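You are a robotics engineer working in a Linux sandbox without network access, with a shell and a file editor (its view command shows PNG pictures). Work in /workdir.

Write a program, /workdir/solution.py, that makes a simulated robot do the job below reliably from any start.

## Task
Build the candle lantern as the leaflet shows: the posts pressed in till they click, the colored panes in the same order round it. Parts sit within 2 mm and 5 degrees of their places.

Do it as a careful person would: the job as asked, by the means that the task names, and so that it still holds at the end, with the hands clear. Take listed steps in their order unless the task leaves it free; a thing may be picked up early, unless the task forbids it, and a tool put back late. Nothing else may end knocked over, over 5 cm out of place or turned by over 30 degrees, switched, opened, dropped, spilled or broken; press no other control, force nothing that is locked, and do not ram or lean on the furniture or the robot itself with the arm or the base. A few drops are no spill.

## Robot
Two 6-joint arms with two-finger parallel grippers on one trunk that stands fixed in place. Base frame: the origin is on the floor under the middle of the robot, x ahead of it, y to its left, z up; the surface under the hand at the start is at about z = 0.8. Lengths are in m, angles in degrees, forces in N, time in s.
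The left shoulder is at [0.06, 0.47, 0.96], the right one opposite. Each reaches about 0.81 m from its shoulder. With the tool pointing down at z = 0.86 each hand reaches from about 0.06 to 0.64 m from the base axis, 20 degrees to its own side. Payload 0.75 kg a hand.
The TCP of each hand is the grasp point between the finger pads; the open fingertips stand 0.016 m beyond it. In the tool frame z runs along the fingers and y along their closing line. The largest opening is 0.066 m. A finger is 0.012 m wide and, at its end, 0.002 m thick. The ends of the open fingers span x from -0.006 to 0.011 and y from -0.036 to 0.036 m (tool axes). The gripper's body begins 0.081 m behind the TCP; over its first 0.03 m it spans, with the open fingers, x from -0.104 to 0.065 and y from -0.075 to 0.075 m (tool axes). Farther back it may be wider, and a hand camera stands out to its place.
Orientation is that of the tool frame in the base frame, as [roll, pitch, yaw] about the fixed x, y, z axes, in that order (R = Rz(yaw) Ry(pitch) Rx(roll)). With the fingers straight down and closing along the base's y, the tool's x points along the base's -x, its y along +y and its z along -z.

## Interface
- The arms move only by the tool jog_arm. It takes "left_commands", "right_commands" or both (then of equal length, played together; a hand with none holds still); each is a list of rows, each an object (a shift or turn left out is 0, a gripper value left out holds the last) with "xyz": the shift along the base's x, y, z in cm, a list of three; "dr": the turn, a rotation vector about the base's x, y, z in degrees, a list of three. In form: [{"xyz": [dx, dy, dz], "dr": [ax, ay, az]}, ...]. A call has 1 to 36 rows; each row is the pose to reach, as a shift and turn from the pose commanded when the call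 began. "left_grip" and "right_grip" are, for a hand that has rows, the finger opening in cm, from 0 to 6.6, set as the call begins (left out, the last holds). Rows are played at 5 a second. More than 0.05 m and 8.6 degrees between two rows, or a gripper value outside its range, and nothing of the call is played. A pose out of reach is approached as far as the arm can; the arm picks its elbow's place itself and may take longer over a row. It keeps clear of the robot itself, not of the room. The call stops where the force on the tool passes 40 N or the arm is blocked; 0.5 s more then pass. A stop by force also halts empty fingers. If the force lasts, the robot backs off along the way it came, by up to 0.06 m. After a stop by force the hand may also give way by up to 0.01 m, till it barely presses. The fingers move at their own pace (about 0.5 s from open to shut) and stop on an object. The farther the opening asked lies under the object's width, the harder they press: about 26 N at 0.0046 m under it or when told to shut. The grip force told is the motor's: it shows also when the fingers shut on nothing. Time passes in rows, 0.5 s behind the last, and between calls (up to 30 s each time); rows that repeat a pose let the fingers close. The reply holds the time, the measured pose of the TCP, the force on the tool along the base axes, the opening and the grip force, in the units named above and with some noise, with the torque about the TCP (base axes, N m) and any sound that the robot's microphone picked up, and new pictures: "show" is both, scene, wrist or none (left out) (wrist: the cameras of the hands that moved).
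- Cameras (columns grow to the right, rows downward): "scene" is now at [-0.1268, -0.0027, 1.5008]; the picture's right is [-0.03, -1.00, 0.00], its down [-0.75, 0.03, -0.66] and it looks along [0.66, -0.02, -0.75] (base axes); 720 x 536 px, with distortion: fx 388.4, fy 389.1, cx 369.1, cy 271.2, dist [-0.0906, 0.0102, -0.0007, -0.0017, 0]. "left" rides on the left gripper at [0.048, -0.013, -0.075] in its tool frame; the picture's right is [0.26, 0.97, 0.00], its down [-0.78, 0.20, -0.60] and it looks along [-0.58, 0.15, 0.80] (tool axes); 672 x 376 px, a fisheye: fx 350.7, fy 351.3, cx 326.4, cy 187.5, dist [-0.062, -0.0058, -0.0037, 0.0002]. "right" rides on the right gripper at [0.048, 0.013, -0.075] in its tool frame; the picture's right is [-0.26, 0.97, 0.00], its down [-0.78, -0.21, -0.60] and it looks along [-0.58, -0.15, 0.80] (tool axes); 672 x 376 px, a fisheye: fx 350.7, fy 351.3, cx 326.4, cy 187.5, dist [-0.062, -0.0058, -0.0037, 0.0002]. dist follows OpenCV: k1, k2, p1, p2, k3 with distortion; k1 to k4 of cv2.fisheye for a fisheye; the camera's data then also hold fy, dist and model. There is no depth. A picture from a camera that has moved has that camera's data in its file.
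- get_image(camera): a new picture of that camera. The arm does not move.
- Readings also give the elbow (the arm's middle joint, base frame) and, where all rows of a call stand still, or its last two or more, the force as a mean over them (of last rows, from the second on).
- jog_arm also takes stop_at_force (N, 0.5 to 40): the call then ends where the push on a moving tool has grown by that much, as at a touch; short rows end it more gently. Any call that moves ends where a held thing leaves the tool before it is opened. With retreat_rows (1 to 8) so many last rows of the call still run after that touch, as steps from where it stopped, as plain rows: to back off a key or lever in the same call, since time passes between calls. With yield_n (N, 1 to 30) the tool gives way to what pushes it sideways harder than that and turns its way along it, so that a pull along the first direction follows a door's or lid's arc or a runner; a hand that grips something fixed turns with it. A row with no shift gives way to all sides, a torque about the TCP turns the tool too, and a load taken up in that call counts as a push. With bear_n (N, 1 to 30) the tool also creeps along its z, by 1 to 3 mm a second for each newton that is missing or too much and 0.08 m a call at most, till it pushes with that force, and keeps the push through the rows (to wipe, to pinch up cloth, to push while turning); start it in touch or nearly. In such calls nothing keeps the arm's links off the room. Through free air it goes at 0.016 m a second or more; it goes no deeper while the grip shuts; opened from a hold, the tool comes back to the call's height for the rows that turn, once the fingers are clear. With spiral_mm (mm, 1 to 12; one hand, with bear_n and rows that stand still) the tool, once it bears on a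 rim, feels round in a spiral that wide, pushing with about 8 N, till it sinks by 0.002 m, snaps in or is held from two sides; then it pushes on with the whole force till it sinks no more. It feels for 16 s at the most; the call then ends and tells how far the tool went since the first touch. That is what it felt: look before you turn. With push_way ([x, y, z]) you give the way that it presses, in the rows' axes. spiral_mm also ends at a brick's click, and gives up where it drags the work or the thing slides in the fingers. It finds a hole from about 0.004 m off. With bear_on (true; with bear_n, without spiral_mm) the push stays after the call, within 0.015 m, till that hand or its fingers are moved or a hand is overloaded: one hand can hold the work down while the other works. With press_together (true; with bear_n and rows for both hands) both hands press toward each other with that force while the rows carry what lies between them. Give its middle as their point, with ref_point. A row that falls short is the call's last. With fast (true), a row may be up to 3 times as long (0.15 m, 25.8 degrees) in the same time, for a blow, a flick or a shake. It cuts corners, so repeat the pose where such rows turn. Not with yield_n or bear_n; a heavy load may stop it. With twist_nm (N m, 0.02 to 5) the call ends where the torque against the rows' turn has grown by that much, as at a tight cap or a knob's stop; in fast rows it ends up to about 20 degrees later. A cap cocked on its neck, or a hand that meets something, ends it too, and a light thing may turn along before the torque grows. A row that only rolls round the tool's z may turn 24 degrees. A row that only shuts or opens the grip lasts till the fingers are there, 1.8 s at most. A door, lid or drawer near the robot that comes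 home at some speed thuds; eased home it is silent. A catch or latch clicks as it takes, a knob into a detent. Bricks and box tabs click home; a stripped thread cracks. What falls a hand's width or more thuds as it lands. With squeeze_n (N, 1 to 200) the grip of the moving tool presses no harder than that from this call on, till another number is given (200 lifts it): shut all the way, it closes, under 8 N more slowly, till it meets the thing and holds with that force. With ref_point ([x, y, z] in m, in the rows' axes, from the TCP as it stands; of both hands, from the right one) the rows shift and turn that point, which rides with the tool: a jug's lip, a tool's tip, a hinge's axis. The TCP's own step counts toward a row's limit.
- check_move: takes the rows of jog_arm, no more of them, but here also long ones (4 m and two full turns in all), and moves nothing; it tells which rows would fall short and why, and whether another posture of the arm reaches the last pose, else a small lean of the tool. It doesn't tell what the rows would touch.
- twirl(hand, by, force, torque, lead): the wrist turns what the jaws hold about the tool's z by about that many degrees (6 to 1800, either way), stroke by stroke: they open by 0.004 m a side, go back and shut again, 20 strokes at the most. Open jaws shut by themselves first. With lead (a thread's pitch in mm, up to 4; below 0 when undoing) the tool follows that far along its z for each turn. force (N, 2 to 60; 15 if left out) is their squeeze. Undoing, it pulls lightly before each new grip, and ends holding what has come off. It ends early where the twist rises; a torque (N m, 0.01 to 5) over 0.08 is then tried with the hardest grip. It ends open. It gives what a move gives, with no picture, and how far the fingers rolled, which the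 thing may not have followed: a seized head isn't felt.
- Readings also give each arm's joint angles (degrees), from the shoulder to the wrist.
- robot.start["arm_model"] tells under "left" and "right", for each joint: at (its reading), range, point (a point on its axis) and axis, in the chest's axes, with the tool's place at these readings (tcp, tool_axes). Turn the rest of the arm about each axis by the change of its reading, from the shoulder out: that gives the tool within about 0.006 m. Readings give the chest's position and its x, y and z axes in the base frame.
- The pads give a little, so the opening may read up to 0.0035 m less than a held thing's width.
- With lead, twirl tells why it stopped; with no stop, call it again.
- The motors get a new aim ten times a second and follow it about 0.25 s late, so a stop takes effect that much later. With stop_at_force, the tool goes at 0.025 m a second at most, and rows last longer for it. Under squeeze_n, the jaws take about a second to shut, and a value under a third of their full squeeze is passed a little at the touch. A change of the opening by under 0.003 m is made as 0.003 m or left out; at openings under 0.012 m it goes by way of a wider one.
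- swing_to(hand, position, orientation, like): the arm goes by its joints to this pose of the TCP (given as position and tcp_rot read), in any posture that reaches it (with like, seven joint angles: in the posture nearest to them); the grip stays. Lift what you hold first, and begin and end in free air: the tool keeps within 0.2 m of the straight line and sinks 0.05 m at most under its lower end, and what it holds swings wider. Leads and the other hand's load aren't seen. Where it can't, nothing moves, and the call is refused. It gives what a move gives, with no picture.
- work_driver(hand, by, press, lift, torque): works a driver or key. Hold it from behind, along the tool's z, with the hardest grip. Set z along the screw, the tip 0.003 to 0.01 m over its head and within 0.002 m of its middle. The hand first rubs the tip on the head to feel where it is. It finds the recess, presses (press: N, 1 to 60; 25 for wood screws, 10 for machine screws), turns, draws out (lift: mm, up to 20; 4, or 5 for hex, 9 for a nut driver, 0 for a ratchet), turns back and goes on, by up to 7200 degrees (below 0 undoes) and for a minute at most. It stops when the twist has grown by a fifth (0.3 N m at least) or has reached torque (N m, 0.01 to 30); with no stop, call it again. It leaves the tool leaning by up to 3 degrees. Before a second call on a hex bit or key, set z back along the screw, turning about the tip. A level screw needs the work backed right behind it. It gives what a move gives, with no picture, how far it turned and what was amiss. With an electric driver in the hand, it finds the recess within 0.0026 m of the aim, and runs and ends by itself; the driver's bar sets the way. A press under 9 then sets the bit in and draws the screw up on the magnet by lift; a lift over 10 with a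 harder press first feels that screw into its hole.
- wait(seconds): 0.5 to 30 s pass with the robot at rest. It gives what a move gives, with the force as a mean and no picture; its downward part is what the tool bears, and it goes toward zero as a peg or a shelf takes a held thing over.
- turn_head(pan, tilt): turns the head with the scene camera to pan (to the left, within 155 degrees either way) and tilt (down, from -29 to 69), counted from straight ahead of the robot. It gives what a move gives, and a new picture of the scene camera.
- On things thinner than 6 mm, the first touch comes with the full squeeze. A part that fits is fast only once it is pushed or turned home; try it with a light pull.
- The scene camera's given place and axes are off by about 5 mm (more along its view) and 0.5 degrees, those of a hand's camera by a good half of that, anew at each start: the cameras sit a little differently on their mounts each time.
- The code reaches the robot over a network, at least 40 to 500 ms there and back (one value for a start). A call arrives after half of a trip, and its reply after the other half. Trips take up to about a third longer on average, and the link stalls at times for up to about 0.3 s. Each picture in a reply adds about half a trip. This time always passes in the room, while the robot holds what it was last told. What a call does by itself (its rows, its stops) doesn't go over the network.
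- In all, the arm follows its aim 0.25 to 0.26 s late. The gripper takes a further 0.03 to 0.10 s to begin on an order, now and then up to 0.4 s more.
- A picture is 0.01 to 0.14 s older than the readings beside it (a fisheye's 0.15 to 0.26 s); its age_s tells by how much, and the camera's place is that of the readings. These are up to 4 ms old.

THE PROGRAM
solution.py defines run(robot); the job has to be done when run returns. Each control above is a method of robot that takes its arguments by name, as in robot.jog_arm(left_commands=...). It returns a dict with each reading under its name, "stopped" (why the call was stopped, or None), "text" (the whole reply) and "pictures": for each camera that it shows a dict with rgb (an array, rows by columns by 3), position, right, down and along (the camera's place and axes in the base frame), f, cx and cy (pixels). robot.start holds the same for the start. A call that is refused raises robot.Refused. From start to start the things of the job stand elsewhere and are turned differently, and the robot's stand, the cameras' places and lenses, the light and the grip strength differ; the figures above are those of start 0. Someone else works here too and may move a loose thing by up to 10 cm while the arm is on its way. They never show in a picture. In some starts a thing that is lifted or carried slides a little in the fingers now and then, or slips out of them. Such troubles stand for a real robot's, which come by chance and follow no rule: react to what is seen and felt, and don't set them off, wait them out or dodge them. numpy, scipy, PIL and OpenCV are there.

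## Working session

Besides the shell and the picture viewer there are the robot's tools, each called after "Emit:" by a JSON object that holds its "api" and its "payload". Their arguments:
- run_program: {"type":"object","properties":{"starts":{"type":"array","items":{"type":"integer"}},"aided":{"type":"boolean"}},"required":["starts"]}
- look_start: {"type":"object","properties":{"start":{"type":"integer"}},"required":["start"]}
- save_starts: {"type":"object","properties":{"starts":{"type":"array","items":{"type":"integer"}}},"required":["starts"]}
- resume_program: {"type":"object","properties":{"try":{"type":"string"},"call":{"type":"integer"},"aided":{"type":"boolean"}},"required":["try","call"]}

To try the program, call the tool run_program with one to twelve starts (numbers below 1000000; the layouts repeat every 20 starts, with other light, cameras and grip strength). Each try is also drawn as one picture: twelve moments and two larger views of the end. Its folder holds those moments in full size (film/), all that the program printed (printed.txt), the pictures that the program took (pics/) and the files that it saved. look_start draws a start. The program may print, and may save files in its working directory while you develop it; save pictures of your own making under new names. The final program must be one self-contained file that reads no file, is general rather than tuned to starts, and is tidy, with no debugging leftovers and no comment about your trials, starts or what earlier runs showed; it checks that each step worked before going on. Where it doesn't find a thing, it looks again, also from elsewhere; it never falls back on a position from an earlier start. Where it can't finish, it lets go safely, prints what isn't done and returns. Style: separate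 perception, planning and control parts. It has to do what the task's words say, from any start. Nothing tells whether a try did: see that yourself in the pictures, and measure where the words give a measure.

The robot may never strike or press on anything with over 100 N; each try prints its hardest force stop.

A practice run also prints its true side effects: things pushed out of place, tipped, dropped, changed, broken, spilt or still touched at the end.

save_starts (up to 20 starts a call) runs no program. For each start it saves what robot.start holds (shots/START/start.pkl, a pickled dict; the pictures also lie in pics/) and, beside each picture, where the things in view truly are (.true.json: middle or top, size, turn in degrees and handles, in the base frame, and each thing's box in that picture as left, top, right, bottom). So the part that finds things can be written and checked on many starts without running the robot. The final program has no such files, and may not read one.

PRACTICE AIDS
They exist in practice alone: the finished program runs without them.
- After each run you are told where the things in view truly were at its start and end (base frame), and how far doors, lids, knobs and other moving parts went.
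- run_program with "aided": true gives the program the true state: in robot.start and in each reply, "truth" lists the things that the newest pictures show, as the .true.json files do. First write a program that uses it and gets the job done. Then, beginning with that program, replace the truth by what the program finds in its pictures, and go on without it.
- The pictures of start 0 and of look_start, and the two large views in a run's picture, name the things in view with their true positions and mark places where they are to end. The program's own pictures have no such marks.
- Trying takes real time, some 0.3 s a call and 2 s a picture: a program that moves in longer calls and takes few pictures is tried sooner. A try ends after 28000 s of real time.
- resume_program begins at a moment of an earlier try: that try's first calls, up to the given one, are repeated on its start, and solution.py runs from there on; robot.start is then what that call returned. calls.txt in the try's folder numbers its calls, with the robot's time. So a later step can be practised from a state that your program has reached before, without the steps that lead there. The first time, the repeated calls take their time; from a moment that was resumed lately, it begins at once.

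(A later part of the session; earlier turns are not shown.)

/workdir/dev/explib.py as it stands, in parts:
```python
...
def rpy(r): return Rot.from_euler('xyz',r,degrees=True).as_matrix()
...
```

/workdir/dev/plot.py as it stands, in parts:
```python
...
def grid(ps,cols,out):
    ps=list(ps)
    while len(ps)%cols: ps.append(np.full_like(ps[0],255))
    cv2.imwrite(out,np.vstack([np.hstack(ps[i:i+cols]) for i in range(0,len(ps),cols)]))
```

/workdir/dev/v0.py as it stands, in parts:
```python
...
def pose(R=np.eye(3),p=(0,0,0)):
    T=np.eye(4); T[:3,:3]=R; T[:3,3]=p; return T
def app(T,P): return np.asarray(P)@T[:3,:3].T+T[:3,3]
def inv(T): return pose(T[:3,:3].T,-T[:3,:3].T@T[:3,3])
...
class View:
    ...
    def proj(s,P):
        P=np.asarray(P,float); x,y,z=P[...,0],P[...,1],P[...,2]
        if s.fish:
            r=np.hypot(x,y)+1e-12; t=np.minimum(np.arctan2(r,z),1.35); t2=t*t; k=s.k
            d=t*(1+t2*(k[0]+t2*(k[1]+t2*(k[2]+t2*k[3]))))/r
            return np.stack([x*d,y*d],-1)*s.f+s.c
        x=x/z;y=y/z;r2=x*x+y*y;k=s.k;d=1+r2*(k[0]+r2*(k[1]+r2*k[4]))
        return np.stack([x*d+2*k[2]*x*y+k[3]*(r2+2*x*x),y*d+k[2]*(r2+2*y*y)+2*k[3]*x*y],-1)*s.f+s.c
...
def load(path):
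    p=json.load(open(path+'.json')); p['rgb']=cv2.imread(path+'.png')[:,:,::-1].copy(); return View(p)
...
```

View /workdir/start0/pics/000_scene.png

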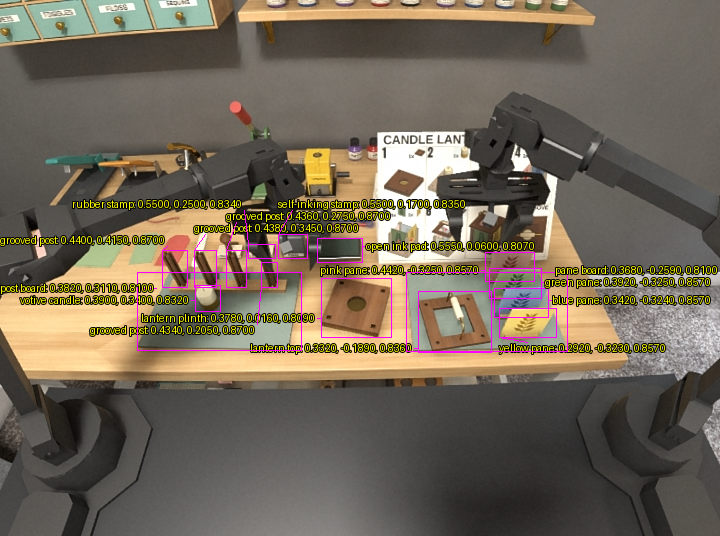

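```bash
cd /workdir; ls runs/008_start0/pics | head -80; cat dev/mont.py dev/crop.py; cat shots/0/pics/000_scene.true.json | head -c 5000
```

```text
000_left.json
000_left.png
000_right.json
000_right.png
000_scene.json
000_scene.png
004_scene.json
004_scene.png
006_left.json
006_left.png
008_left.json
008_left.png
009_left.json
009_left.png
010_left.json
010_left.png
012_left.json
012_left.png
013_left.json
013_left.png
015_left.json
015_left.png
016_left.json
016_left.png
017_left.json
017_left.png
019_left.json
019_left.png
021_left.json
021_left.png
022_left.json
022_left.png
026_left.json
026_left.png
028_left.json
028_left.png
029_left.json
029_left.png
030_left.json
030_left.png
032_left.json
032_left.png
037_right.json
037_right.png
039_right.json
039_right.png
040_right.json
040_right.png
041_right.json
041_right.png
043_right.json
043_right.png
044_right.json
044_right.png
046_right.json
046_right.png
047_right.json
047_right.png
048_right.json
048_right.png
050_right.json
050_right.png
052_right.json
052_right.png
053_right.json
053_right.png
057_right.json
057_right.png
058_right.json
058_right.png
059_right.json
059_right.png
061_right.json
061_right.png
062_right.json
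062_right.png
import sys, cv2, numpy as np
# usage: mont.py out cols scale rot files...
out,cols,scale,rot=sys.argv[1],int(sys.argv[2]),float(sys.argv[3]),int(sys.argv[4])
ims=[]
for f in sys.argv[5:]:
    im=cv2.imread(f)
    if rot and 'scene' not in f: im=im[::-1,::-1].copy()
    im=cv2.resize(im,None,fx=scale,fy=scale,interpolation=cv2.INTER_CUBIC if scale>1 else cv2.INTER_AREA)
    cv2.putText(im,f.split('/')[-1][:-4],(4,14),0,0.5,(0,0,255),1)
    ims.append(im)
H=max(i.shape[0] for i in ims);W=max(i.shape[1] for i in ims)
rows=-(-len(ims)//cols)
M=np.zeros((rows*H,cols*W,3),np.uint8)
for k,im in enumerate(ims):
    r,c=divmod(k,cols); M[r*H:r*H+im.shape[0],c*W:c*W+im.shape[1]]=im
cv2.imwrite(out,M)
import sys, cv2, numpy as np
# usage: crop.py out cols size  file:x,y,half ... (coords in the raw picture; hand pictures are shown turned 180)
out,cols,size=sys.argv[1],int(sys.argv[2]),int(sys.argv[3])
ims=[]
for a in sys.argv[4:]:
    f,c=a.split(':'); x,y,h=map(int,c.split(','))
    im=cv2.imread(f); im=cv2.copyMakeBorder(im,h,h,h,h,0)[y:y+2*h,x:x+2*h]
    if 'scene' not in f: im=im[::-1,::-1]
    im=(255*(im/255.)**0.7).astype(np.uint8)
    im=cv2.resize(im,(size,size),interpolation=cv2.INTER_CUBIC); cv2.putText(im,f.split('/')[-1][:-4],(4,14),0,0.5,(0,0,255),1); ims.append(im)
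while len(ims)%cols: ims.append(ims[0]*0)
cv2.imwrite(out,np.vstack([np.hstack(ims[i:i+cols]) for i in range(0,len(ims),cols)]))
{"time_s": 0.0, "things": [{"name": "lantern plinth", "centre": [0.378, 0.016, 0.809], "size": [0.124, 0.124, 0.018], "yaw": 165.0, "tilt": 0, "foot_top_z": [0.8, 0.818], "box": [321, 278, 391, 337]}, {"name": "votive candle", "centre": [0.39, 0.34, 0.832], "size": [0.04, 0.04, 0.048], "yaw": 149.0, "tilt": 0, "foot_top_z": [0.808, 0.856], "box": [195, 285, 220, 311]}, {"name": "blue pane", "centre": [0.342, -0.324, 0.857], "size": [0.086, 0.003, 0.098], "yaw": -91.0, "tilt": 0, "foot_top_z": [0.808, 0.906], "box": [494, 288, 548, 317]}, {"name": "pink pane", "centre": [0.442, -0.325, 0.857], "size": [0.086, 0.003, 0.098], "yaw": -91.0, "tilt": 0, "foot_top_z": [0.808, 0.906], "box": [485, 252, 534, 281]}, {"name": "yellow pane", "centre": [0.292, -0.323, 0.857], "size": [0.086, 0.003, 0.098], "yaw": -91.0, "tilt": 0, "foot_top_z": [0.808, 0.906], "box": [499, 308, 556, 337]}, {"name": "green pane", "centre": [0.392, -0.325, 0.857], "size": [0.086, 0.003, 0.098], "yaw": -91.0, "tilt": 0, "foot_top_z": [0.808, 0.906], "box": [489, 268, 541, 298]}, {"name": "lantern top", "centre": [0.332, -0.189, 0.836], "size": [0.124, 0.124, 0.057], "yaw": -172.0, "tilt": 0, "foot_top_z": [0.808, 0.865], "box": [418, 291, 491, 352]}, {"name": "grooved post", "centre": [0.44, 0.415, 0.87], "size": [0.016, 0.016, 0.121], "yaw": -92.0, "tilt": 0, "foot_top_z": [0.81, 0.931], "box": [162, 250, 187, 287]}, {"name": "grooved post", "centre": [0.438, 0.345, 0.87], "size": [0.016, 0.016, 0.121], "yaw": -92.0, "tilt": 0, "foot_top_z": [0.81, 0.931], "box": [194, 250, 216, 287]}, {"name": "grooved post", "centre": [0.436, 0.275, 0.87], "size": [0.016, 0.016, 0.121], "yaw":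 -92.0, "tilt": 0, "foot_top_z": [0.81, 0.931], "box": [226, 250, 246, 287]}, {"name": "grooved post", "centre": [0.434, 0.205, 0.87], "size": [0.016, 0.016, 0.121], "yaw": -92.0, "tilt": 0, "foot_top_z": [0.81, 0.931], "box": [261, 262, 277, 287]}, {"name": "post board", "centre": [0.382, 0.311, 0.81], "size": [0.32, 0.205, 0.02], "yaw": -92.0, "tilt": 0, "foot_top_z": [0.8, 0.82], "box": [137, 272, 301, 350]}, {"name": "self-inking stamp", "centre": [0.55, 0.17, 0.835], "size": [0.06, 0.034, 0.07], "yaw": -90.0, "tilt": 0, "foot_top_z": [0.8, 0.87], "box": [278, 234, 307, 258]}, {"name": "pane board", "centre": [0.368, -0.259, 0.81], "size": [0.32, 0.205, 0.02], "yaw": -91.0, "tilt": 0, "foot_top_z": [0.8, 0.82], "box": [406, 272, 567, 351]}, {"name": "open ink pad", "centre": [0.555, 0.06, 0.807], "size": [0.11, 0.07, 0.014], "yaw": -90.0, "tilt": 0, "foot_top_z": [0.8, 0.814], "box": [317, 238, 362, 262]}, {"name": "rubber stamp", "centre": [0.55, 0.25, 0.834], "size": [0.06, 0.034, 0.068], "yaw": -90.0, "tilt": 0, "foot_top_z": [0.8, 0.868], "box": [248, 244, 275, 258]}]}
```

```bash
cd /workdir; mkdir -p tmp; python3 dev/mont.py tmp/a.png 3 0.75 1 runs/008_start0/pics/0{06,08,09,10,12,13,15,16,17,19,21,22,26,28,29,30,32}_left.png; python3 dev/mont.py tmp/b.png 2 1 1 runs/008_start{0,2,11}/pics/004_scene.png
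```

```text
(no output)
```

View /workdir/tmp/a.png

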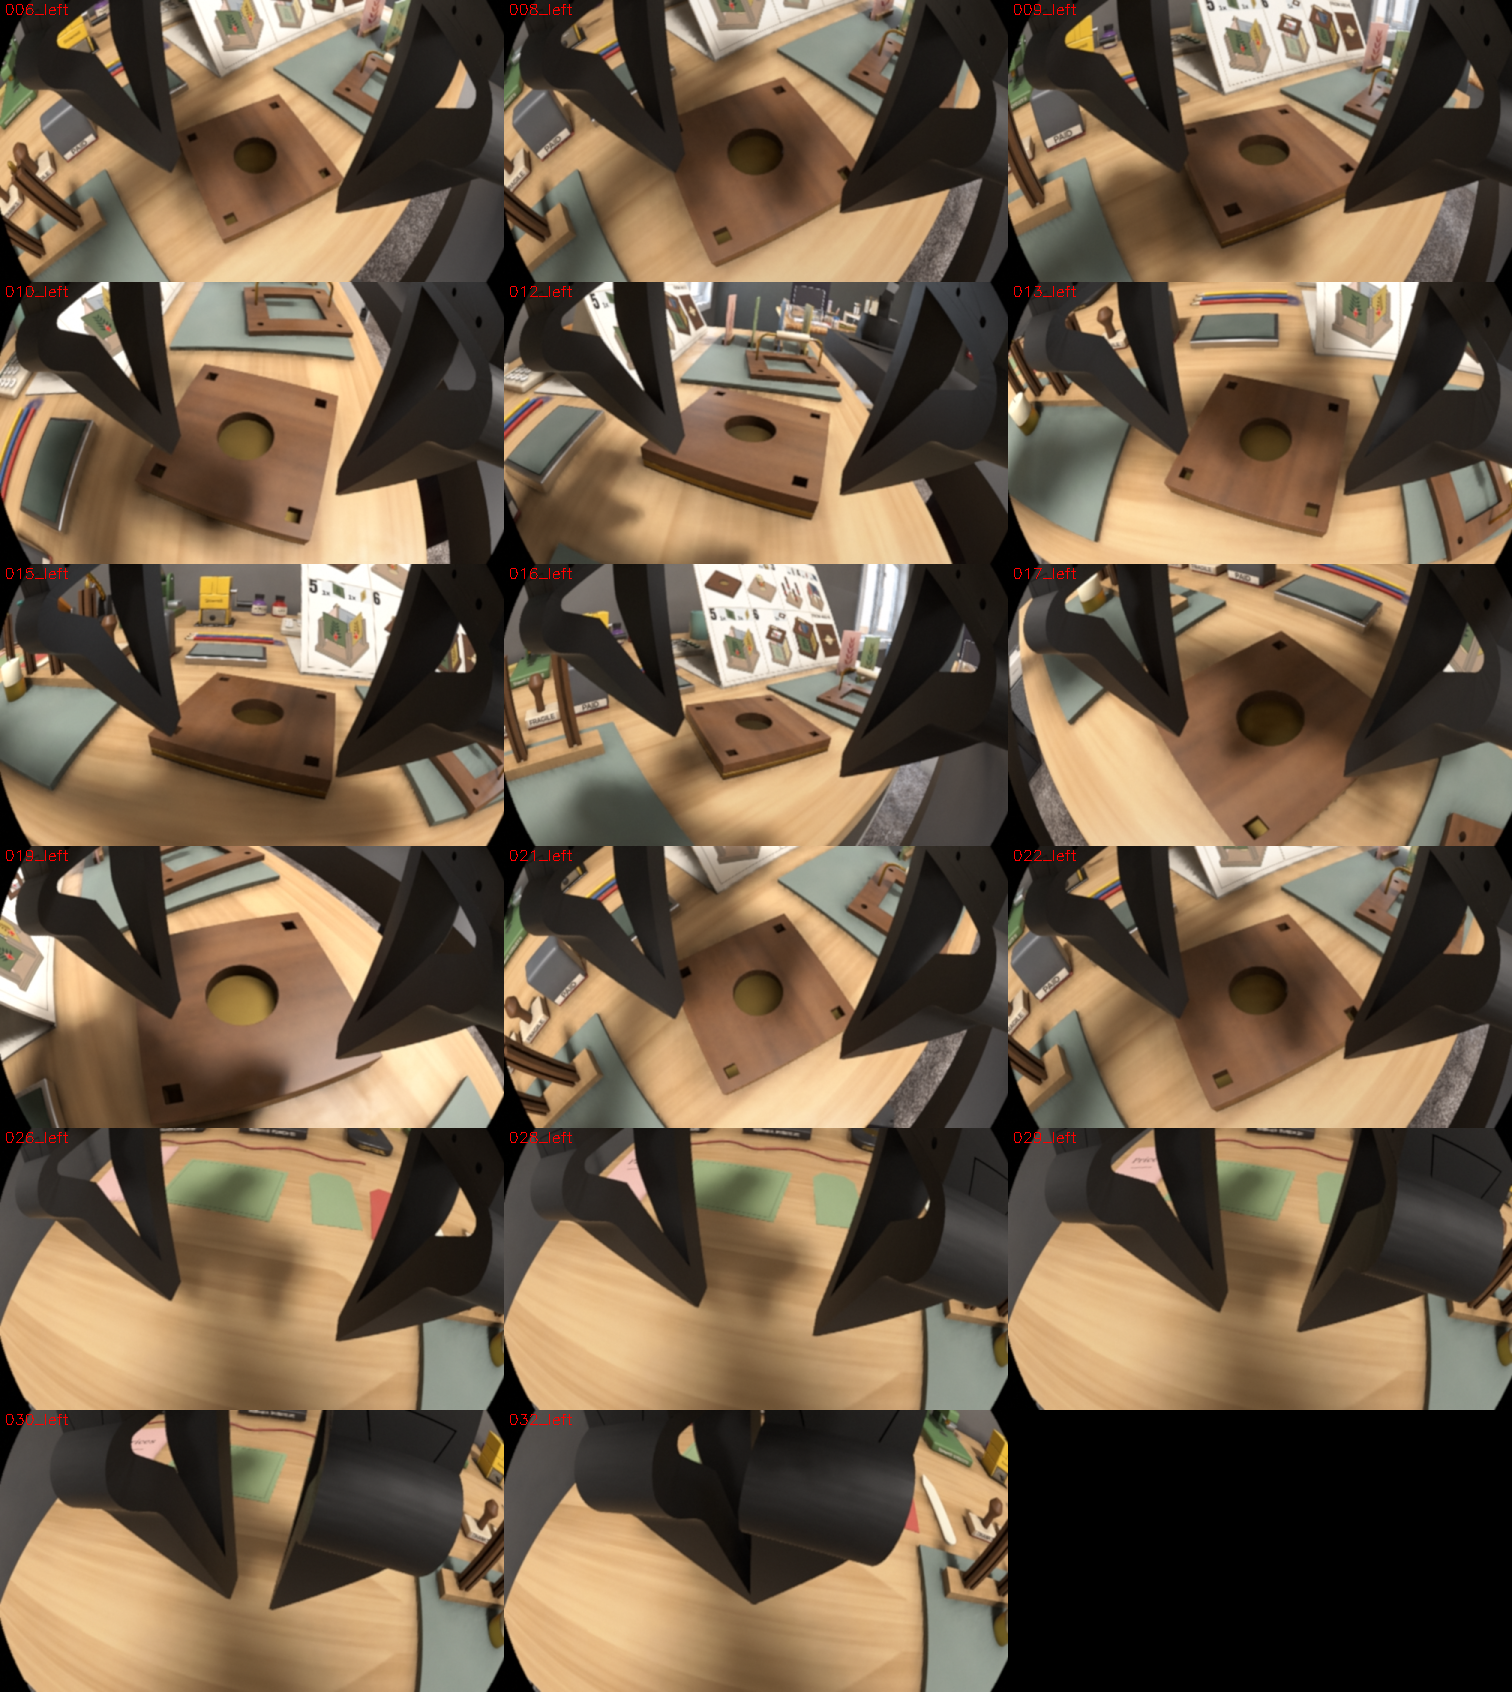

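View /workdir/tmp/b.png

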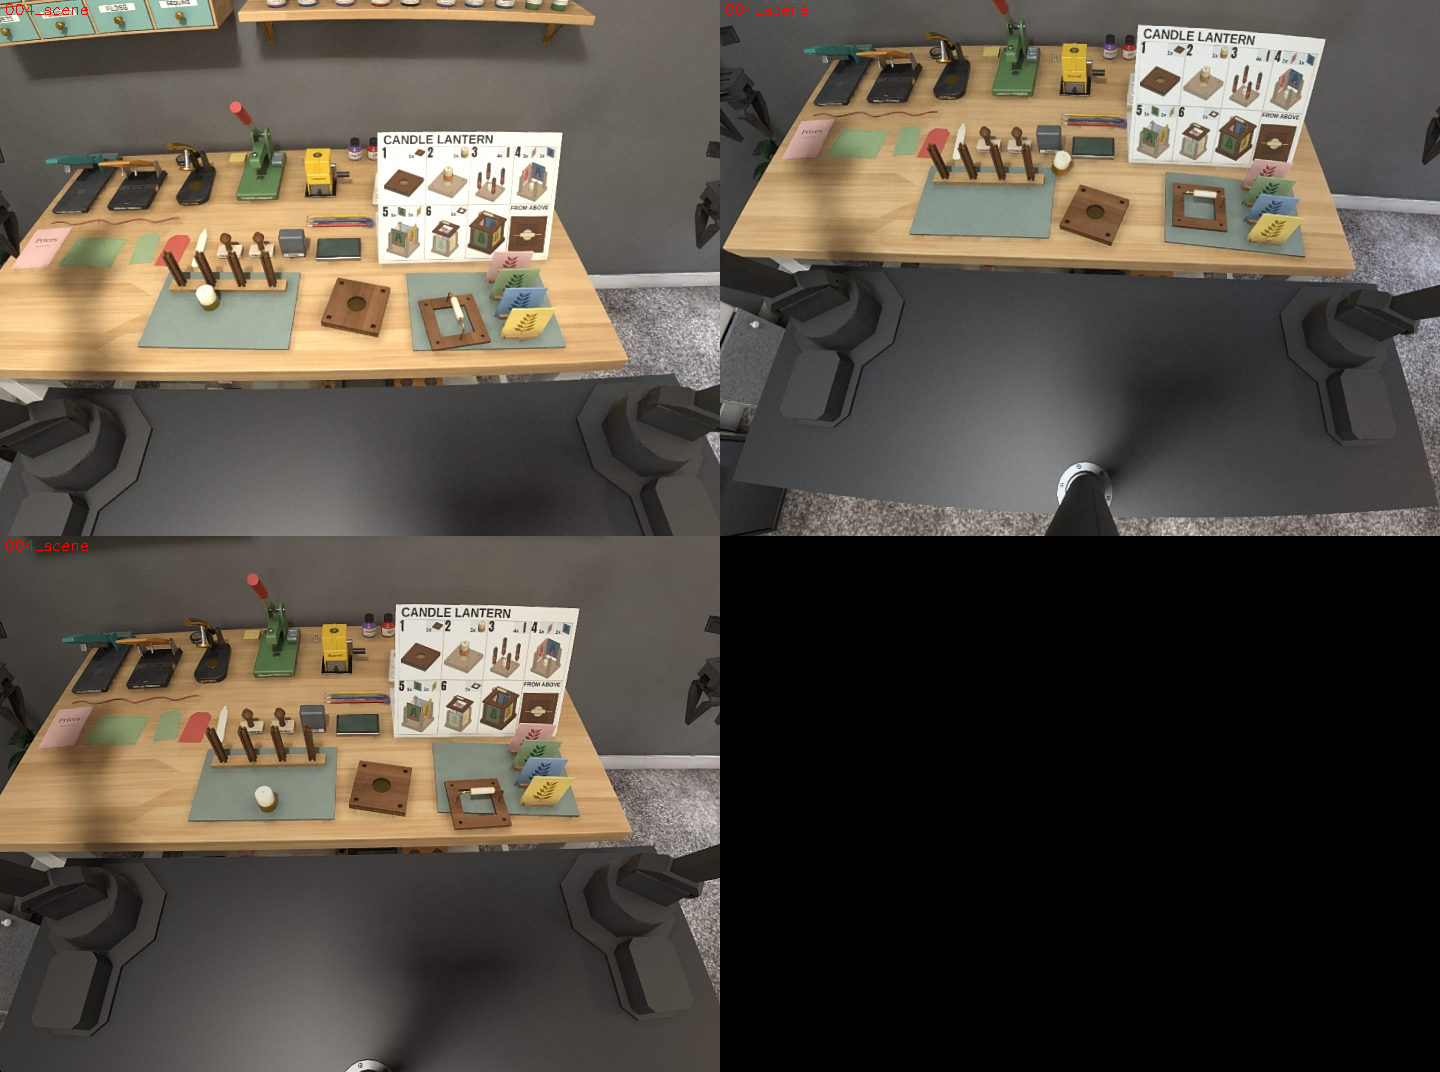

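```bash
cd /workdir; python3 dev/crop.py tmp/a.png 3 640 runs/008_start0/pics/004_scene.png:468,198,100 runs/008_start2/pics/004_scene.png:505,98,100 runs/008_start11/pics/004_scene.png:485,135,100; ls runs/002_start0/pics | grep png
```

```text
000_left.png
000_right.png
000_scene.png
001_right.png
002_right.png
003_right.png
004_right.png
006_right.png
007_right.png
008_right.png
011_right.png
012_left.png
014_left.png
015_left.png
017_left.png
019_left.png
019_scene.png
```

View /workdir/tmp/a.png

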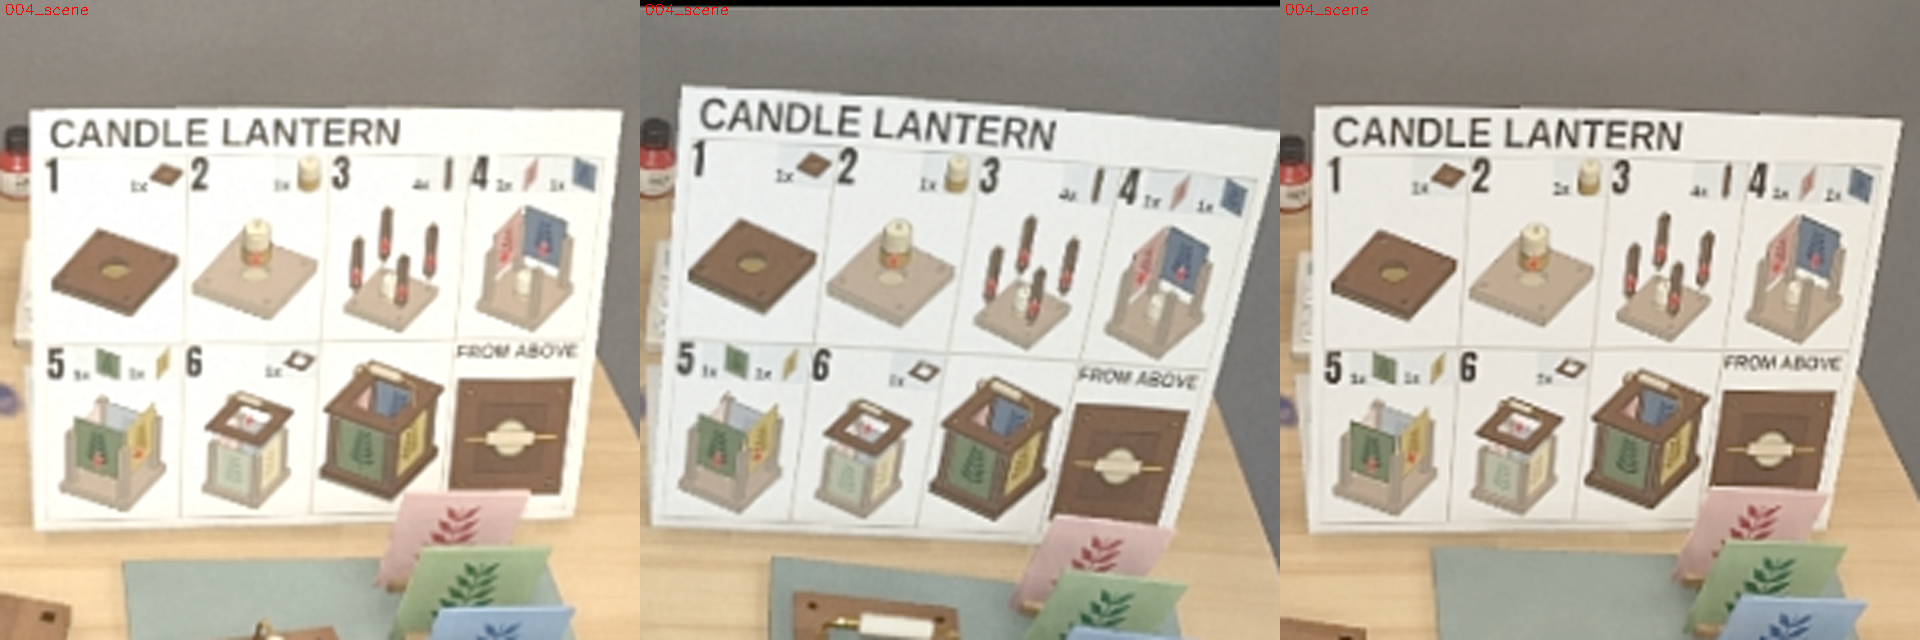

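```bash
cd /workdir; cat > dev/grid.py <<'E'
import sys, cv2, numpy as np
# usage: grid.py out scale gamma cols files... : raw orientation with pixel ticks
out,sc,gm,cols=sys.argv[1],float(sys.argv[2]),float(sys.argv[3]),int(sys.argv[4]); ims=[]
for f in sys.argv[5:]:
    im=cv2.imread(f); h,w=im.shape[:2]; im=(255*(im/255.)**gm).astype(np.uint8); im=cv2.resize(im,None,fx=sc,fy=sc,interpolation=cv2.INTER_CUBIC)
    for x in range(0,w,50):
        for y in range(0,h,50):
            p=(int((x+.5)*sc),int((y+.5)*sc)); cv2.drawMarker(im,p,(255,0,0),0,7)
            if x%100==0 and y%100==0: cv2.putText(im,f'{x},{y}',(p[0]+2,p[1]+12),0,0.4,(255,255,0),1)
    ims.append(im)
while len(ims)%cols: ims.append(ims[0]*0)
cv2.imwrite(out,np.vstack([np.hstack(ims[i:i+cols]) for i in range(0,len(ims),cols)]))
E
python3 dev/grid.py tmp/a.png 1.4 0.55 2 runs/008_start2/pics/0{26,28,29,30,32}_left.png 2>&1; ls runs/008_start2/pics | grep png | tr '\n' ' '; ls runs/008_start11/pics | grep png | tr '\n' ' '
```

```text
000_left.png 000_right.png 000_scene.png 004_scene.png 006_left.png 008_left.png 009_left.png 010_left.png 012_left.png 013_left.png 015_left.png 016_left.png 017_left.png 019_left.png 021_left.png 022_left.png 026_left.png 028_left.png 029_left.png 030_left.png 032_left.png 037_right.png 038_right.png 039_right.png 041_right.png 042_right.png 043_right.png 045_right.png 046_right.png 047_right.png 049_right.png 051_right.png 052_right.png 056_right.png 057_right.png 058_right.png 060_right.png 061_right.png 000_left.png 000_right.png 000_scene.png 004_scene.png 006_left.png 008_left.png 009_left.png 010_left.png 012_left.png 013_left.png 015_left.png 016_left.png 017_left.png 019_left.png 023_left.png 025_left.png 026_left.png 027_left.png 029_left.png 034_right.png 036_right.png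 037_right.png 038_right.png 040_right.png 041_right.png 043_right.png 044_right.png 045_right.png 047_right.png 049_right.png 050_right.png 054_right.png 055_right.png 056_right.png 058_right.png 059_right.png 
```

View /workdir/tmp/a.png

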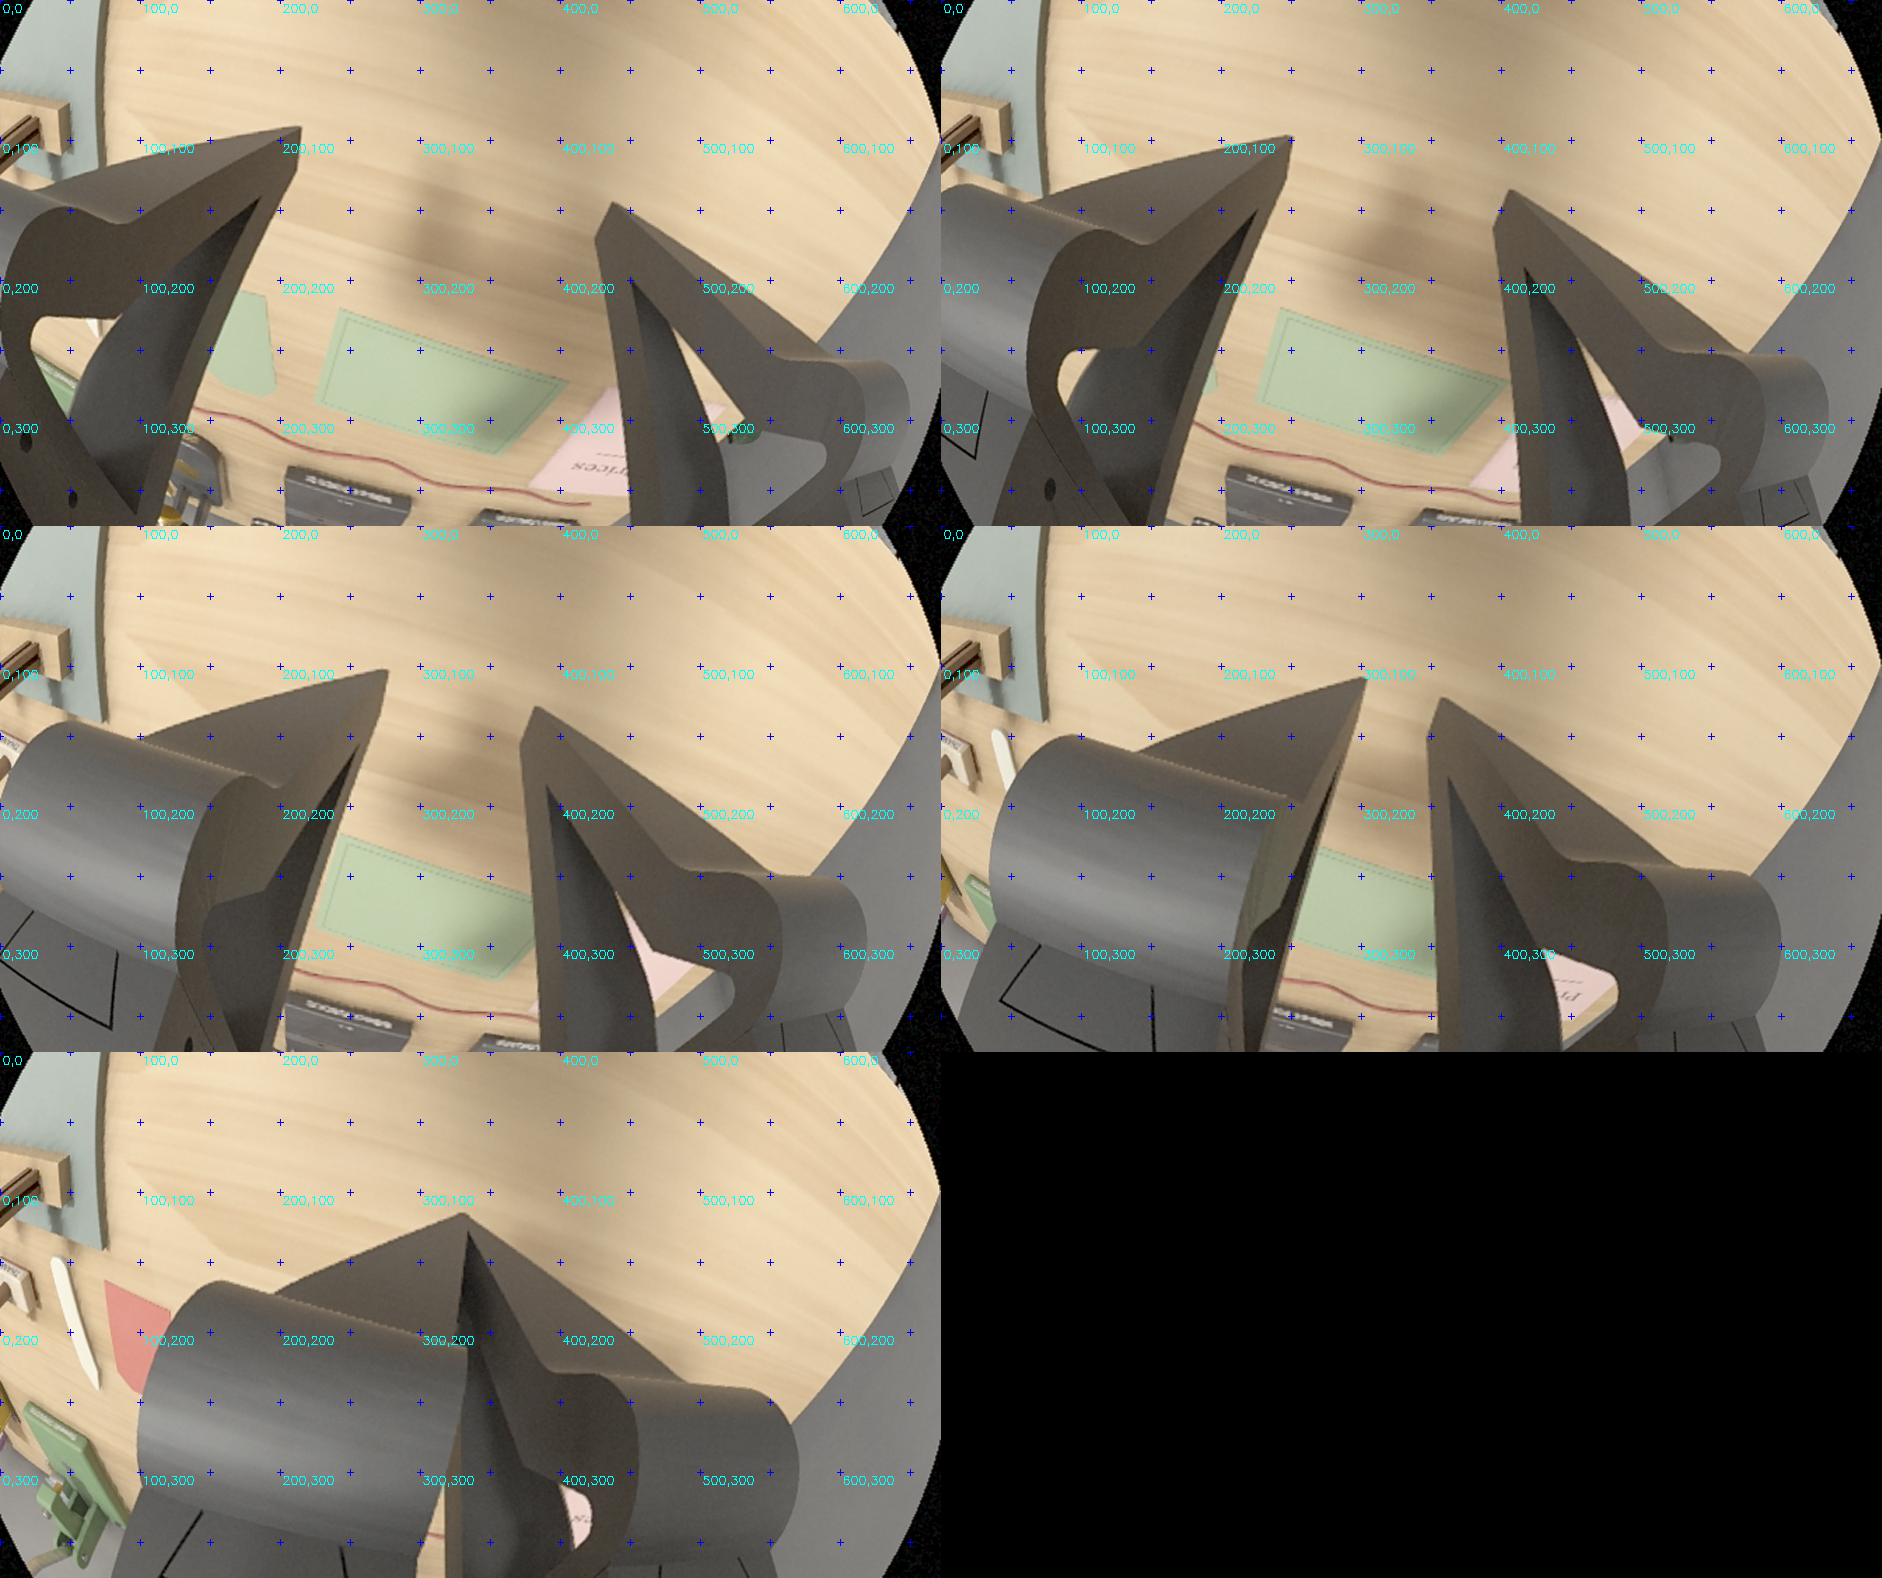

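```bash
cd /workdir; cat > dev/f1.py <<'E'
import sys; sys.path.insert(0,'dev')
from v0 import *
from explib import rpy
L=pickle.load(open('runs/008_start2/log.pkl','rb'))
pics=[(r,r['pictures']['left']) for n,k,r in L if 'left' in r.get('pictures',{})][-5:]
V=[View(p) for r,p in pics]; W=[r['left_width'] for r,p in pics]; print(W)
r=pics[0][0]; Tt=pose(rpy(r['left_tcp_rot']),r['left_position']); M=inv(Tt)@V[0].T; print(M.round(4))
off=[(0,0),(941,0),(0,526),(941,526),(0,1052)]
pts={'A':(-1,[(301,127),(1292,135),(388,670),(1366,678),(463,1213)]),'B':(-1,[(297,169),(1287,178),(380,713),(1355,718),None]),
'hole':(-1,[(260,197),(1257,209),(359,743),None,None]),'notch':(-1,[(120,223),(1148,244),(275,787),None,None]),
'A+':(1,[(613,202),(1510,189),(537,706),(1442,697),(463,1213)]),'B+':(1,[(595,241),(1493,229),(520,746),(1427,738),None]),
'hole+':(1,[(631,281),(1525,267),(547,785),(1448,777),None]),'notch+':(1,[(775,358),(1668,350),(682,869),(1572,860),(556,1372)]),
'ktop':(-1,[(62,207),(1098,230),(243,775),None,None]),'ktopout':(-1,[None,(965,184),(68,722),(1071,734),(220,1280)]),
'kside':(-1,[None,None,(-3,850),(989,870),(137,1430)]),'kside+':(1,[(909,410),(1828,410),(866,937),(1781,937),(799,1466)]),'kin+':(1,[(865,412),(1766,410),(783,932),(1668,925),(638,1442)]),
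'sq':(-1,[None,(975,458),(111,1028),None,None]),'sq2':(-1,[None,(986,391),(118,951),(1153,987),(341,1547)])}
for n,(s,ps) in pts.items():
    def res(x):
        return np.concatenate([v.proj(app(inv(M),x+[0,s*w/2,0]))-((np.array(p)-o+.5)/1.4-.5) for v,w,p,o in zip(V,W,ps,off) if p])
    o=least_squares(res,[0,0,0.]); print(n,(o.x*1000).round(1),np.abs(o.fun).max().round(1))
E
python3 dev/f1.py
```

```text
[0.0661, 0.0451, 0.0301, 0.015, 0.0]
[[ 0.2551 -0.7742 -0.5792  0.0482]
 [ 0.9669  0.2054  0.1513 -0.0128]
 [ 0.0018 -0.5987  0.801  -0.074 ]
 [ 0.      0.      0.      1.    ]]
A [ 9.  -1.5 14. ] 0.8
B [-1.6 -1.5 15.9] 1.0
hole [ 2.9 -3.1 -4.5] 0.3
notch [ 19.9  -7.3 -40.2] 1.7
A+ [ 9.1 -1.3 13.5] 0.8
B+ [-1.1 -1.3 13.6] 1.0
hole+ [ 2.5  0.7 -4.2] 1.3
notch+ [ 19.6   5.  -40.3] 4.1
ktop [ 27.3  -7.4 -48.7] 1.2
ktopout [ 28.4 -24.5 -48.4] 2.7
kside [ 24.4 -26.6 -59.7] 5.0
kside+ [ 27.2  23.8 -56.2] 1.7
kin+ [ 28.4   4.3 -56.3] 4.6
sq [ 487.7 -134.6 -713.9] 83.1
sq2 [ 3896.7 -1025.3 -5420.6] 191.6
```

```bash
cd /workdir; cat > dev/f2.py <<'E'
import sys; sys.path.insert(0,'dev')
from v0 import *
from explib import rpy
for s in range(0,20,3):
    r=pickle.load(open(f'shots/{s}/start.pkl','rb'))
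    for h in('left','right'):
        v=View(r['pictures'][h]); M=inv(pose(rpy(r[h+'_tcp_rot']),r[h+'_position']))@v.T
        print(s,h,(M[:3,3]*1000).round(1),Rot.from_matrix(M[:3,:3]).as_euler('zyx',degrees=True).round(2),r[h+'_width'],v.f,v.c,v.k)
L=pickle.load(open('runs/008_start2/log.pkl','rb'))
for n,k,r in L:
    if 'left' in r.get('pictures',{}):
        h='left';v=View(r['pictures'][h]); M=inv(pose(rpy(r[h+'_tcp_rot']),r[h+'_position']))@v.T
        print((M[:3,3]*1000).round(1),Rot.from_matrix(M[:3,:3]).as_euler('zyx',degrees=True).round(2),r[h+'_width'],r['pictures'][h].get('age_s'))
print(r.keys(), L[0][2]['pictures']['left'].keys())
E
python3 dev/f2.py
```

```text
0 left [ 48.7 -13.1 -74.2] [ 71.73 -35.11 -10.8 ] 0.0661 [350.7 351.3] [326.4 187.5] [-0.062  -0.0058 -0.0037  0.0002]
0 right [ 48.3  13.1 -75.4] [108.16 -35.2   10.76] 0.0661 [350.7 351.3] [326.4 187.5] [-0.062  -0.0058 -0.0037  0.0002]
3 left [ 48.4 -12.5 -74.4] [ 71.75 -35.23 -10.74] 0.066 [350.7 351.3] [326.4 187.5] [-0.062  -0.0058 -0.0037  0.0002]
3 right [ 48.   12.8 -75.1] [108.28 -35.21  10.76] 0.066 [350.7 351.3] [326.4 187.5] [-0.062  -0.0058 -0.0037  0.0002]
6 left [ 48.5 -13.1 -74.3] [ 71.71 -35.22 -10.85] 0.066 [350.7 351.3] [326.4 187.5] [-0.062  -0.0058 -0.0037  0.0002]
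6 right [ 48.5  13.  -75.5] [108.29 -35.25  10.77] 0.066 [350.7 351.3] [326.4 187.5] [-0.062  -0.0058 -0.0037  0.0002]
9 left [ 48.6 -12.6 -74.1] [ 71.74 -35.24 -10.77] 0.066 [350.7 351.3] [326.4 187.5] [-0.062  -0.0058 -0.0037  0.0002]
9 right [ 48.2  13.1 -75.8] [108.2  -35.28  10.81] 0.066 [350.7 351.3] [326.4 187.5] [-0.062  -0.0058 -0.0037  0.0002]
12 left [ 47.8 -13.  -74.3] [ 71.87 -35.16 -10.74] 0.0659 [350.7 351.3] [326.4 187.5] [-0.062  -0.0058 -0.0037  0.0002]
12 right [ 48.6  12.8 -75.2] [108.4  -35.16  10.9 ] 0.0659 [350.7 351.3] [326.4 187.5] [-0.062  -0.0058 -0.0037  0.0002]
15 left [ 48.3 -12.6 -74.1] [ 71.74 -35.28 -10.77] 0.0661 [350.7 351.3] [326.4 187.5] [-0.062  -0.0058 -0.0037  0.0002]
15 right [ 48.   13.  -75.5] [108.37 -35.24  10.85] 0.0661 [350.7 351.3] [326.4 187.5] [-0.062  -0.0058 -0.0037  0.0002]
18 left [ 48.8 -12.7 -74.2] [ 71.79 -35.25 -10.68] 0.0661 [350.7 351.3] [326.4 187.5] [-0.062  -0.0058 -0.0037  0.0002]
18 right [ 48.2  12.7 -75.8] [108.34 -35.2   10.77] 0.0661 [350.7 351.3] [326.4 187.5] [-0.062  -0.0058 -0.0037  0.0002]
[ 48.  -12.7 -74.3] [ 71.71 -35.33 -10.72] 0.0661 0.191
[ 48.  -12.3 -74.4] [ 71.78 -35.38 -10.81] 0.0661 0.189
[ 47.9 -12.5 -74.5] [ 71.66 -35.31 -10.93] 0.0661 0.182
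[ 48.3 -12.6 -74.3] [ 71.82 -35.36 -10.85] 0.0661 0.199
[ 47.9 -12.6 -74.5] [ 71.69 -35.26 -10.93] 0.0661 0.169
[ 48.4 -12.1 -74.4] [ 71.79 -35.31 -10.92] 0.0661 0.175
[ 47.9 -12.7 -74.2] [ 71.65 -35.39 -10.76] 0.0661 0.198
[ 47.9 -12.6 -74.2] [ 71.74 -35.42 -10.72] 0.0661 0.198
[ 48.  -12.4 -74.2] [ 71.76 -35.38 -10.85] 0.0661 0.177
[ 47.9 -12.9 -74.3] [ 71.74 -35.28 -10.61] 0.0661 0.18
[ 48.6 -12.7 -74.1] [ 71.72 -35.21 -10.98] 0.0661 0.173
[ 47.9 -12.3 -74.2] [ 71.74 -35.39 -10.86] 0.0661 0.18
[ 48.  -12.3 -74.2] [ 71.71 -35.4  -10.86] 0.0661 0.183
[ 48.2 -12.8 -74. ] [ 71.76 -35.4  -10.7 ] 0.0661 0.179
[ 48.2 -12.8 -74.1] [ 71.73 -35.36 -10.73] 0.0451 0.192
[ 48.  -12.8 -74.3] [ 71.74 -35.33 -10.67] 0.0301 0.175
[ 47.9 -12.9 -74.3] [ 71.7  -35.31 -10.71] 0.015 0.178
[ 48.  -13.  -74.3] [ 71.77 -35.42 -10.68] 0.0 0.174
dict_keys(['stopped', 'text', 'time_s', 'left_position', 'left_tcp_rot', 'left_contact_force', 'left_mean force', 'left_moment', 'left_width', 'left_grasp_force', 'left_joint angles', 'left_elbow', 'right_position', 'right_tcp_rot', 'right_contact_force', 'right_mean force', 'right_moment', 'right_width', 'right_grasp_force', 'right_joint angles', 'right_elbow', "right joints allow a turn about the tool's z of", 'chest position', 'chest axes', 'head pan, tilt', 'truth', 'pictures']) dict_keys(['position', 'right', 'down', 'along', 'f', 'cx', 'cy', 'fy', 'dist', 'model', 'age_s', 'rgb'])
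```

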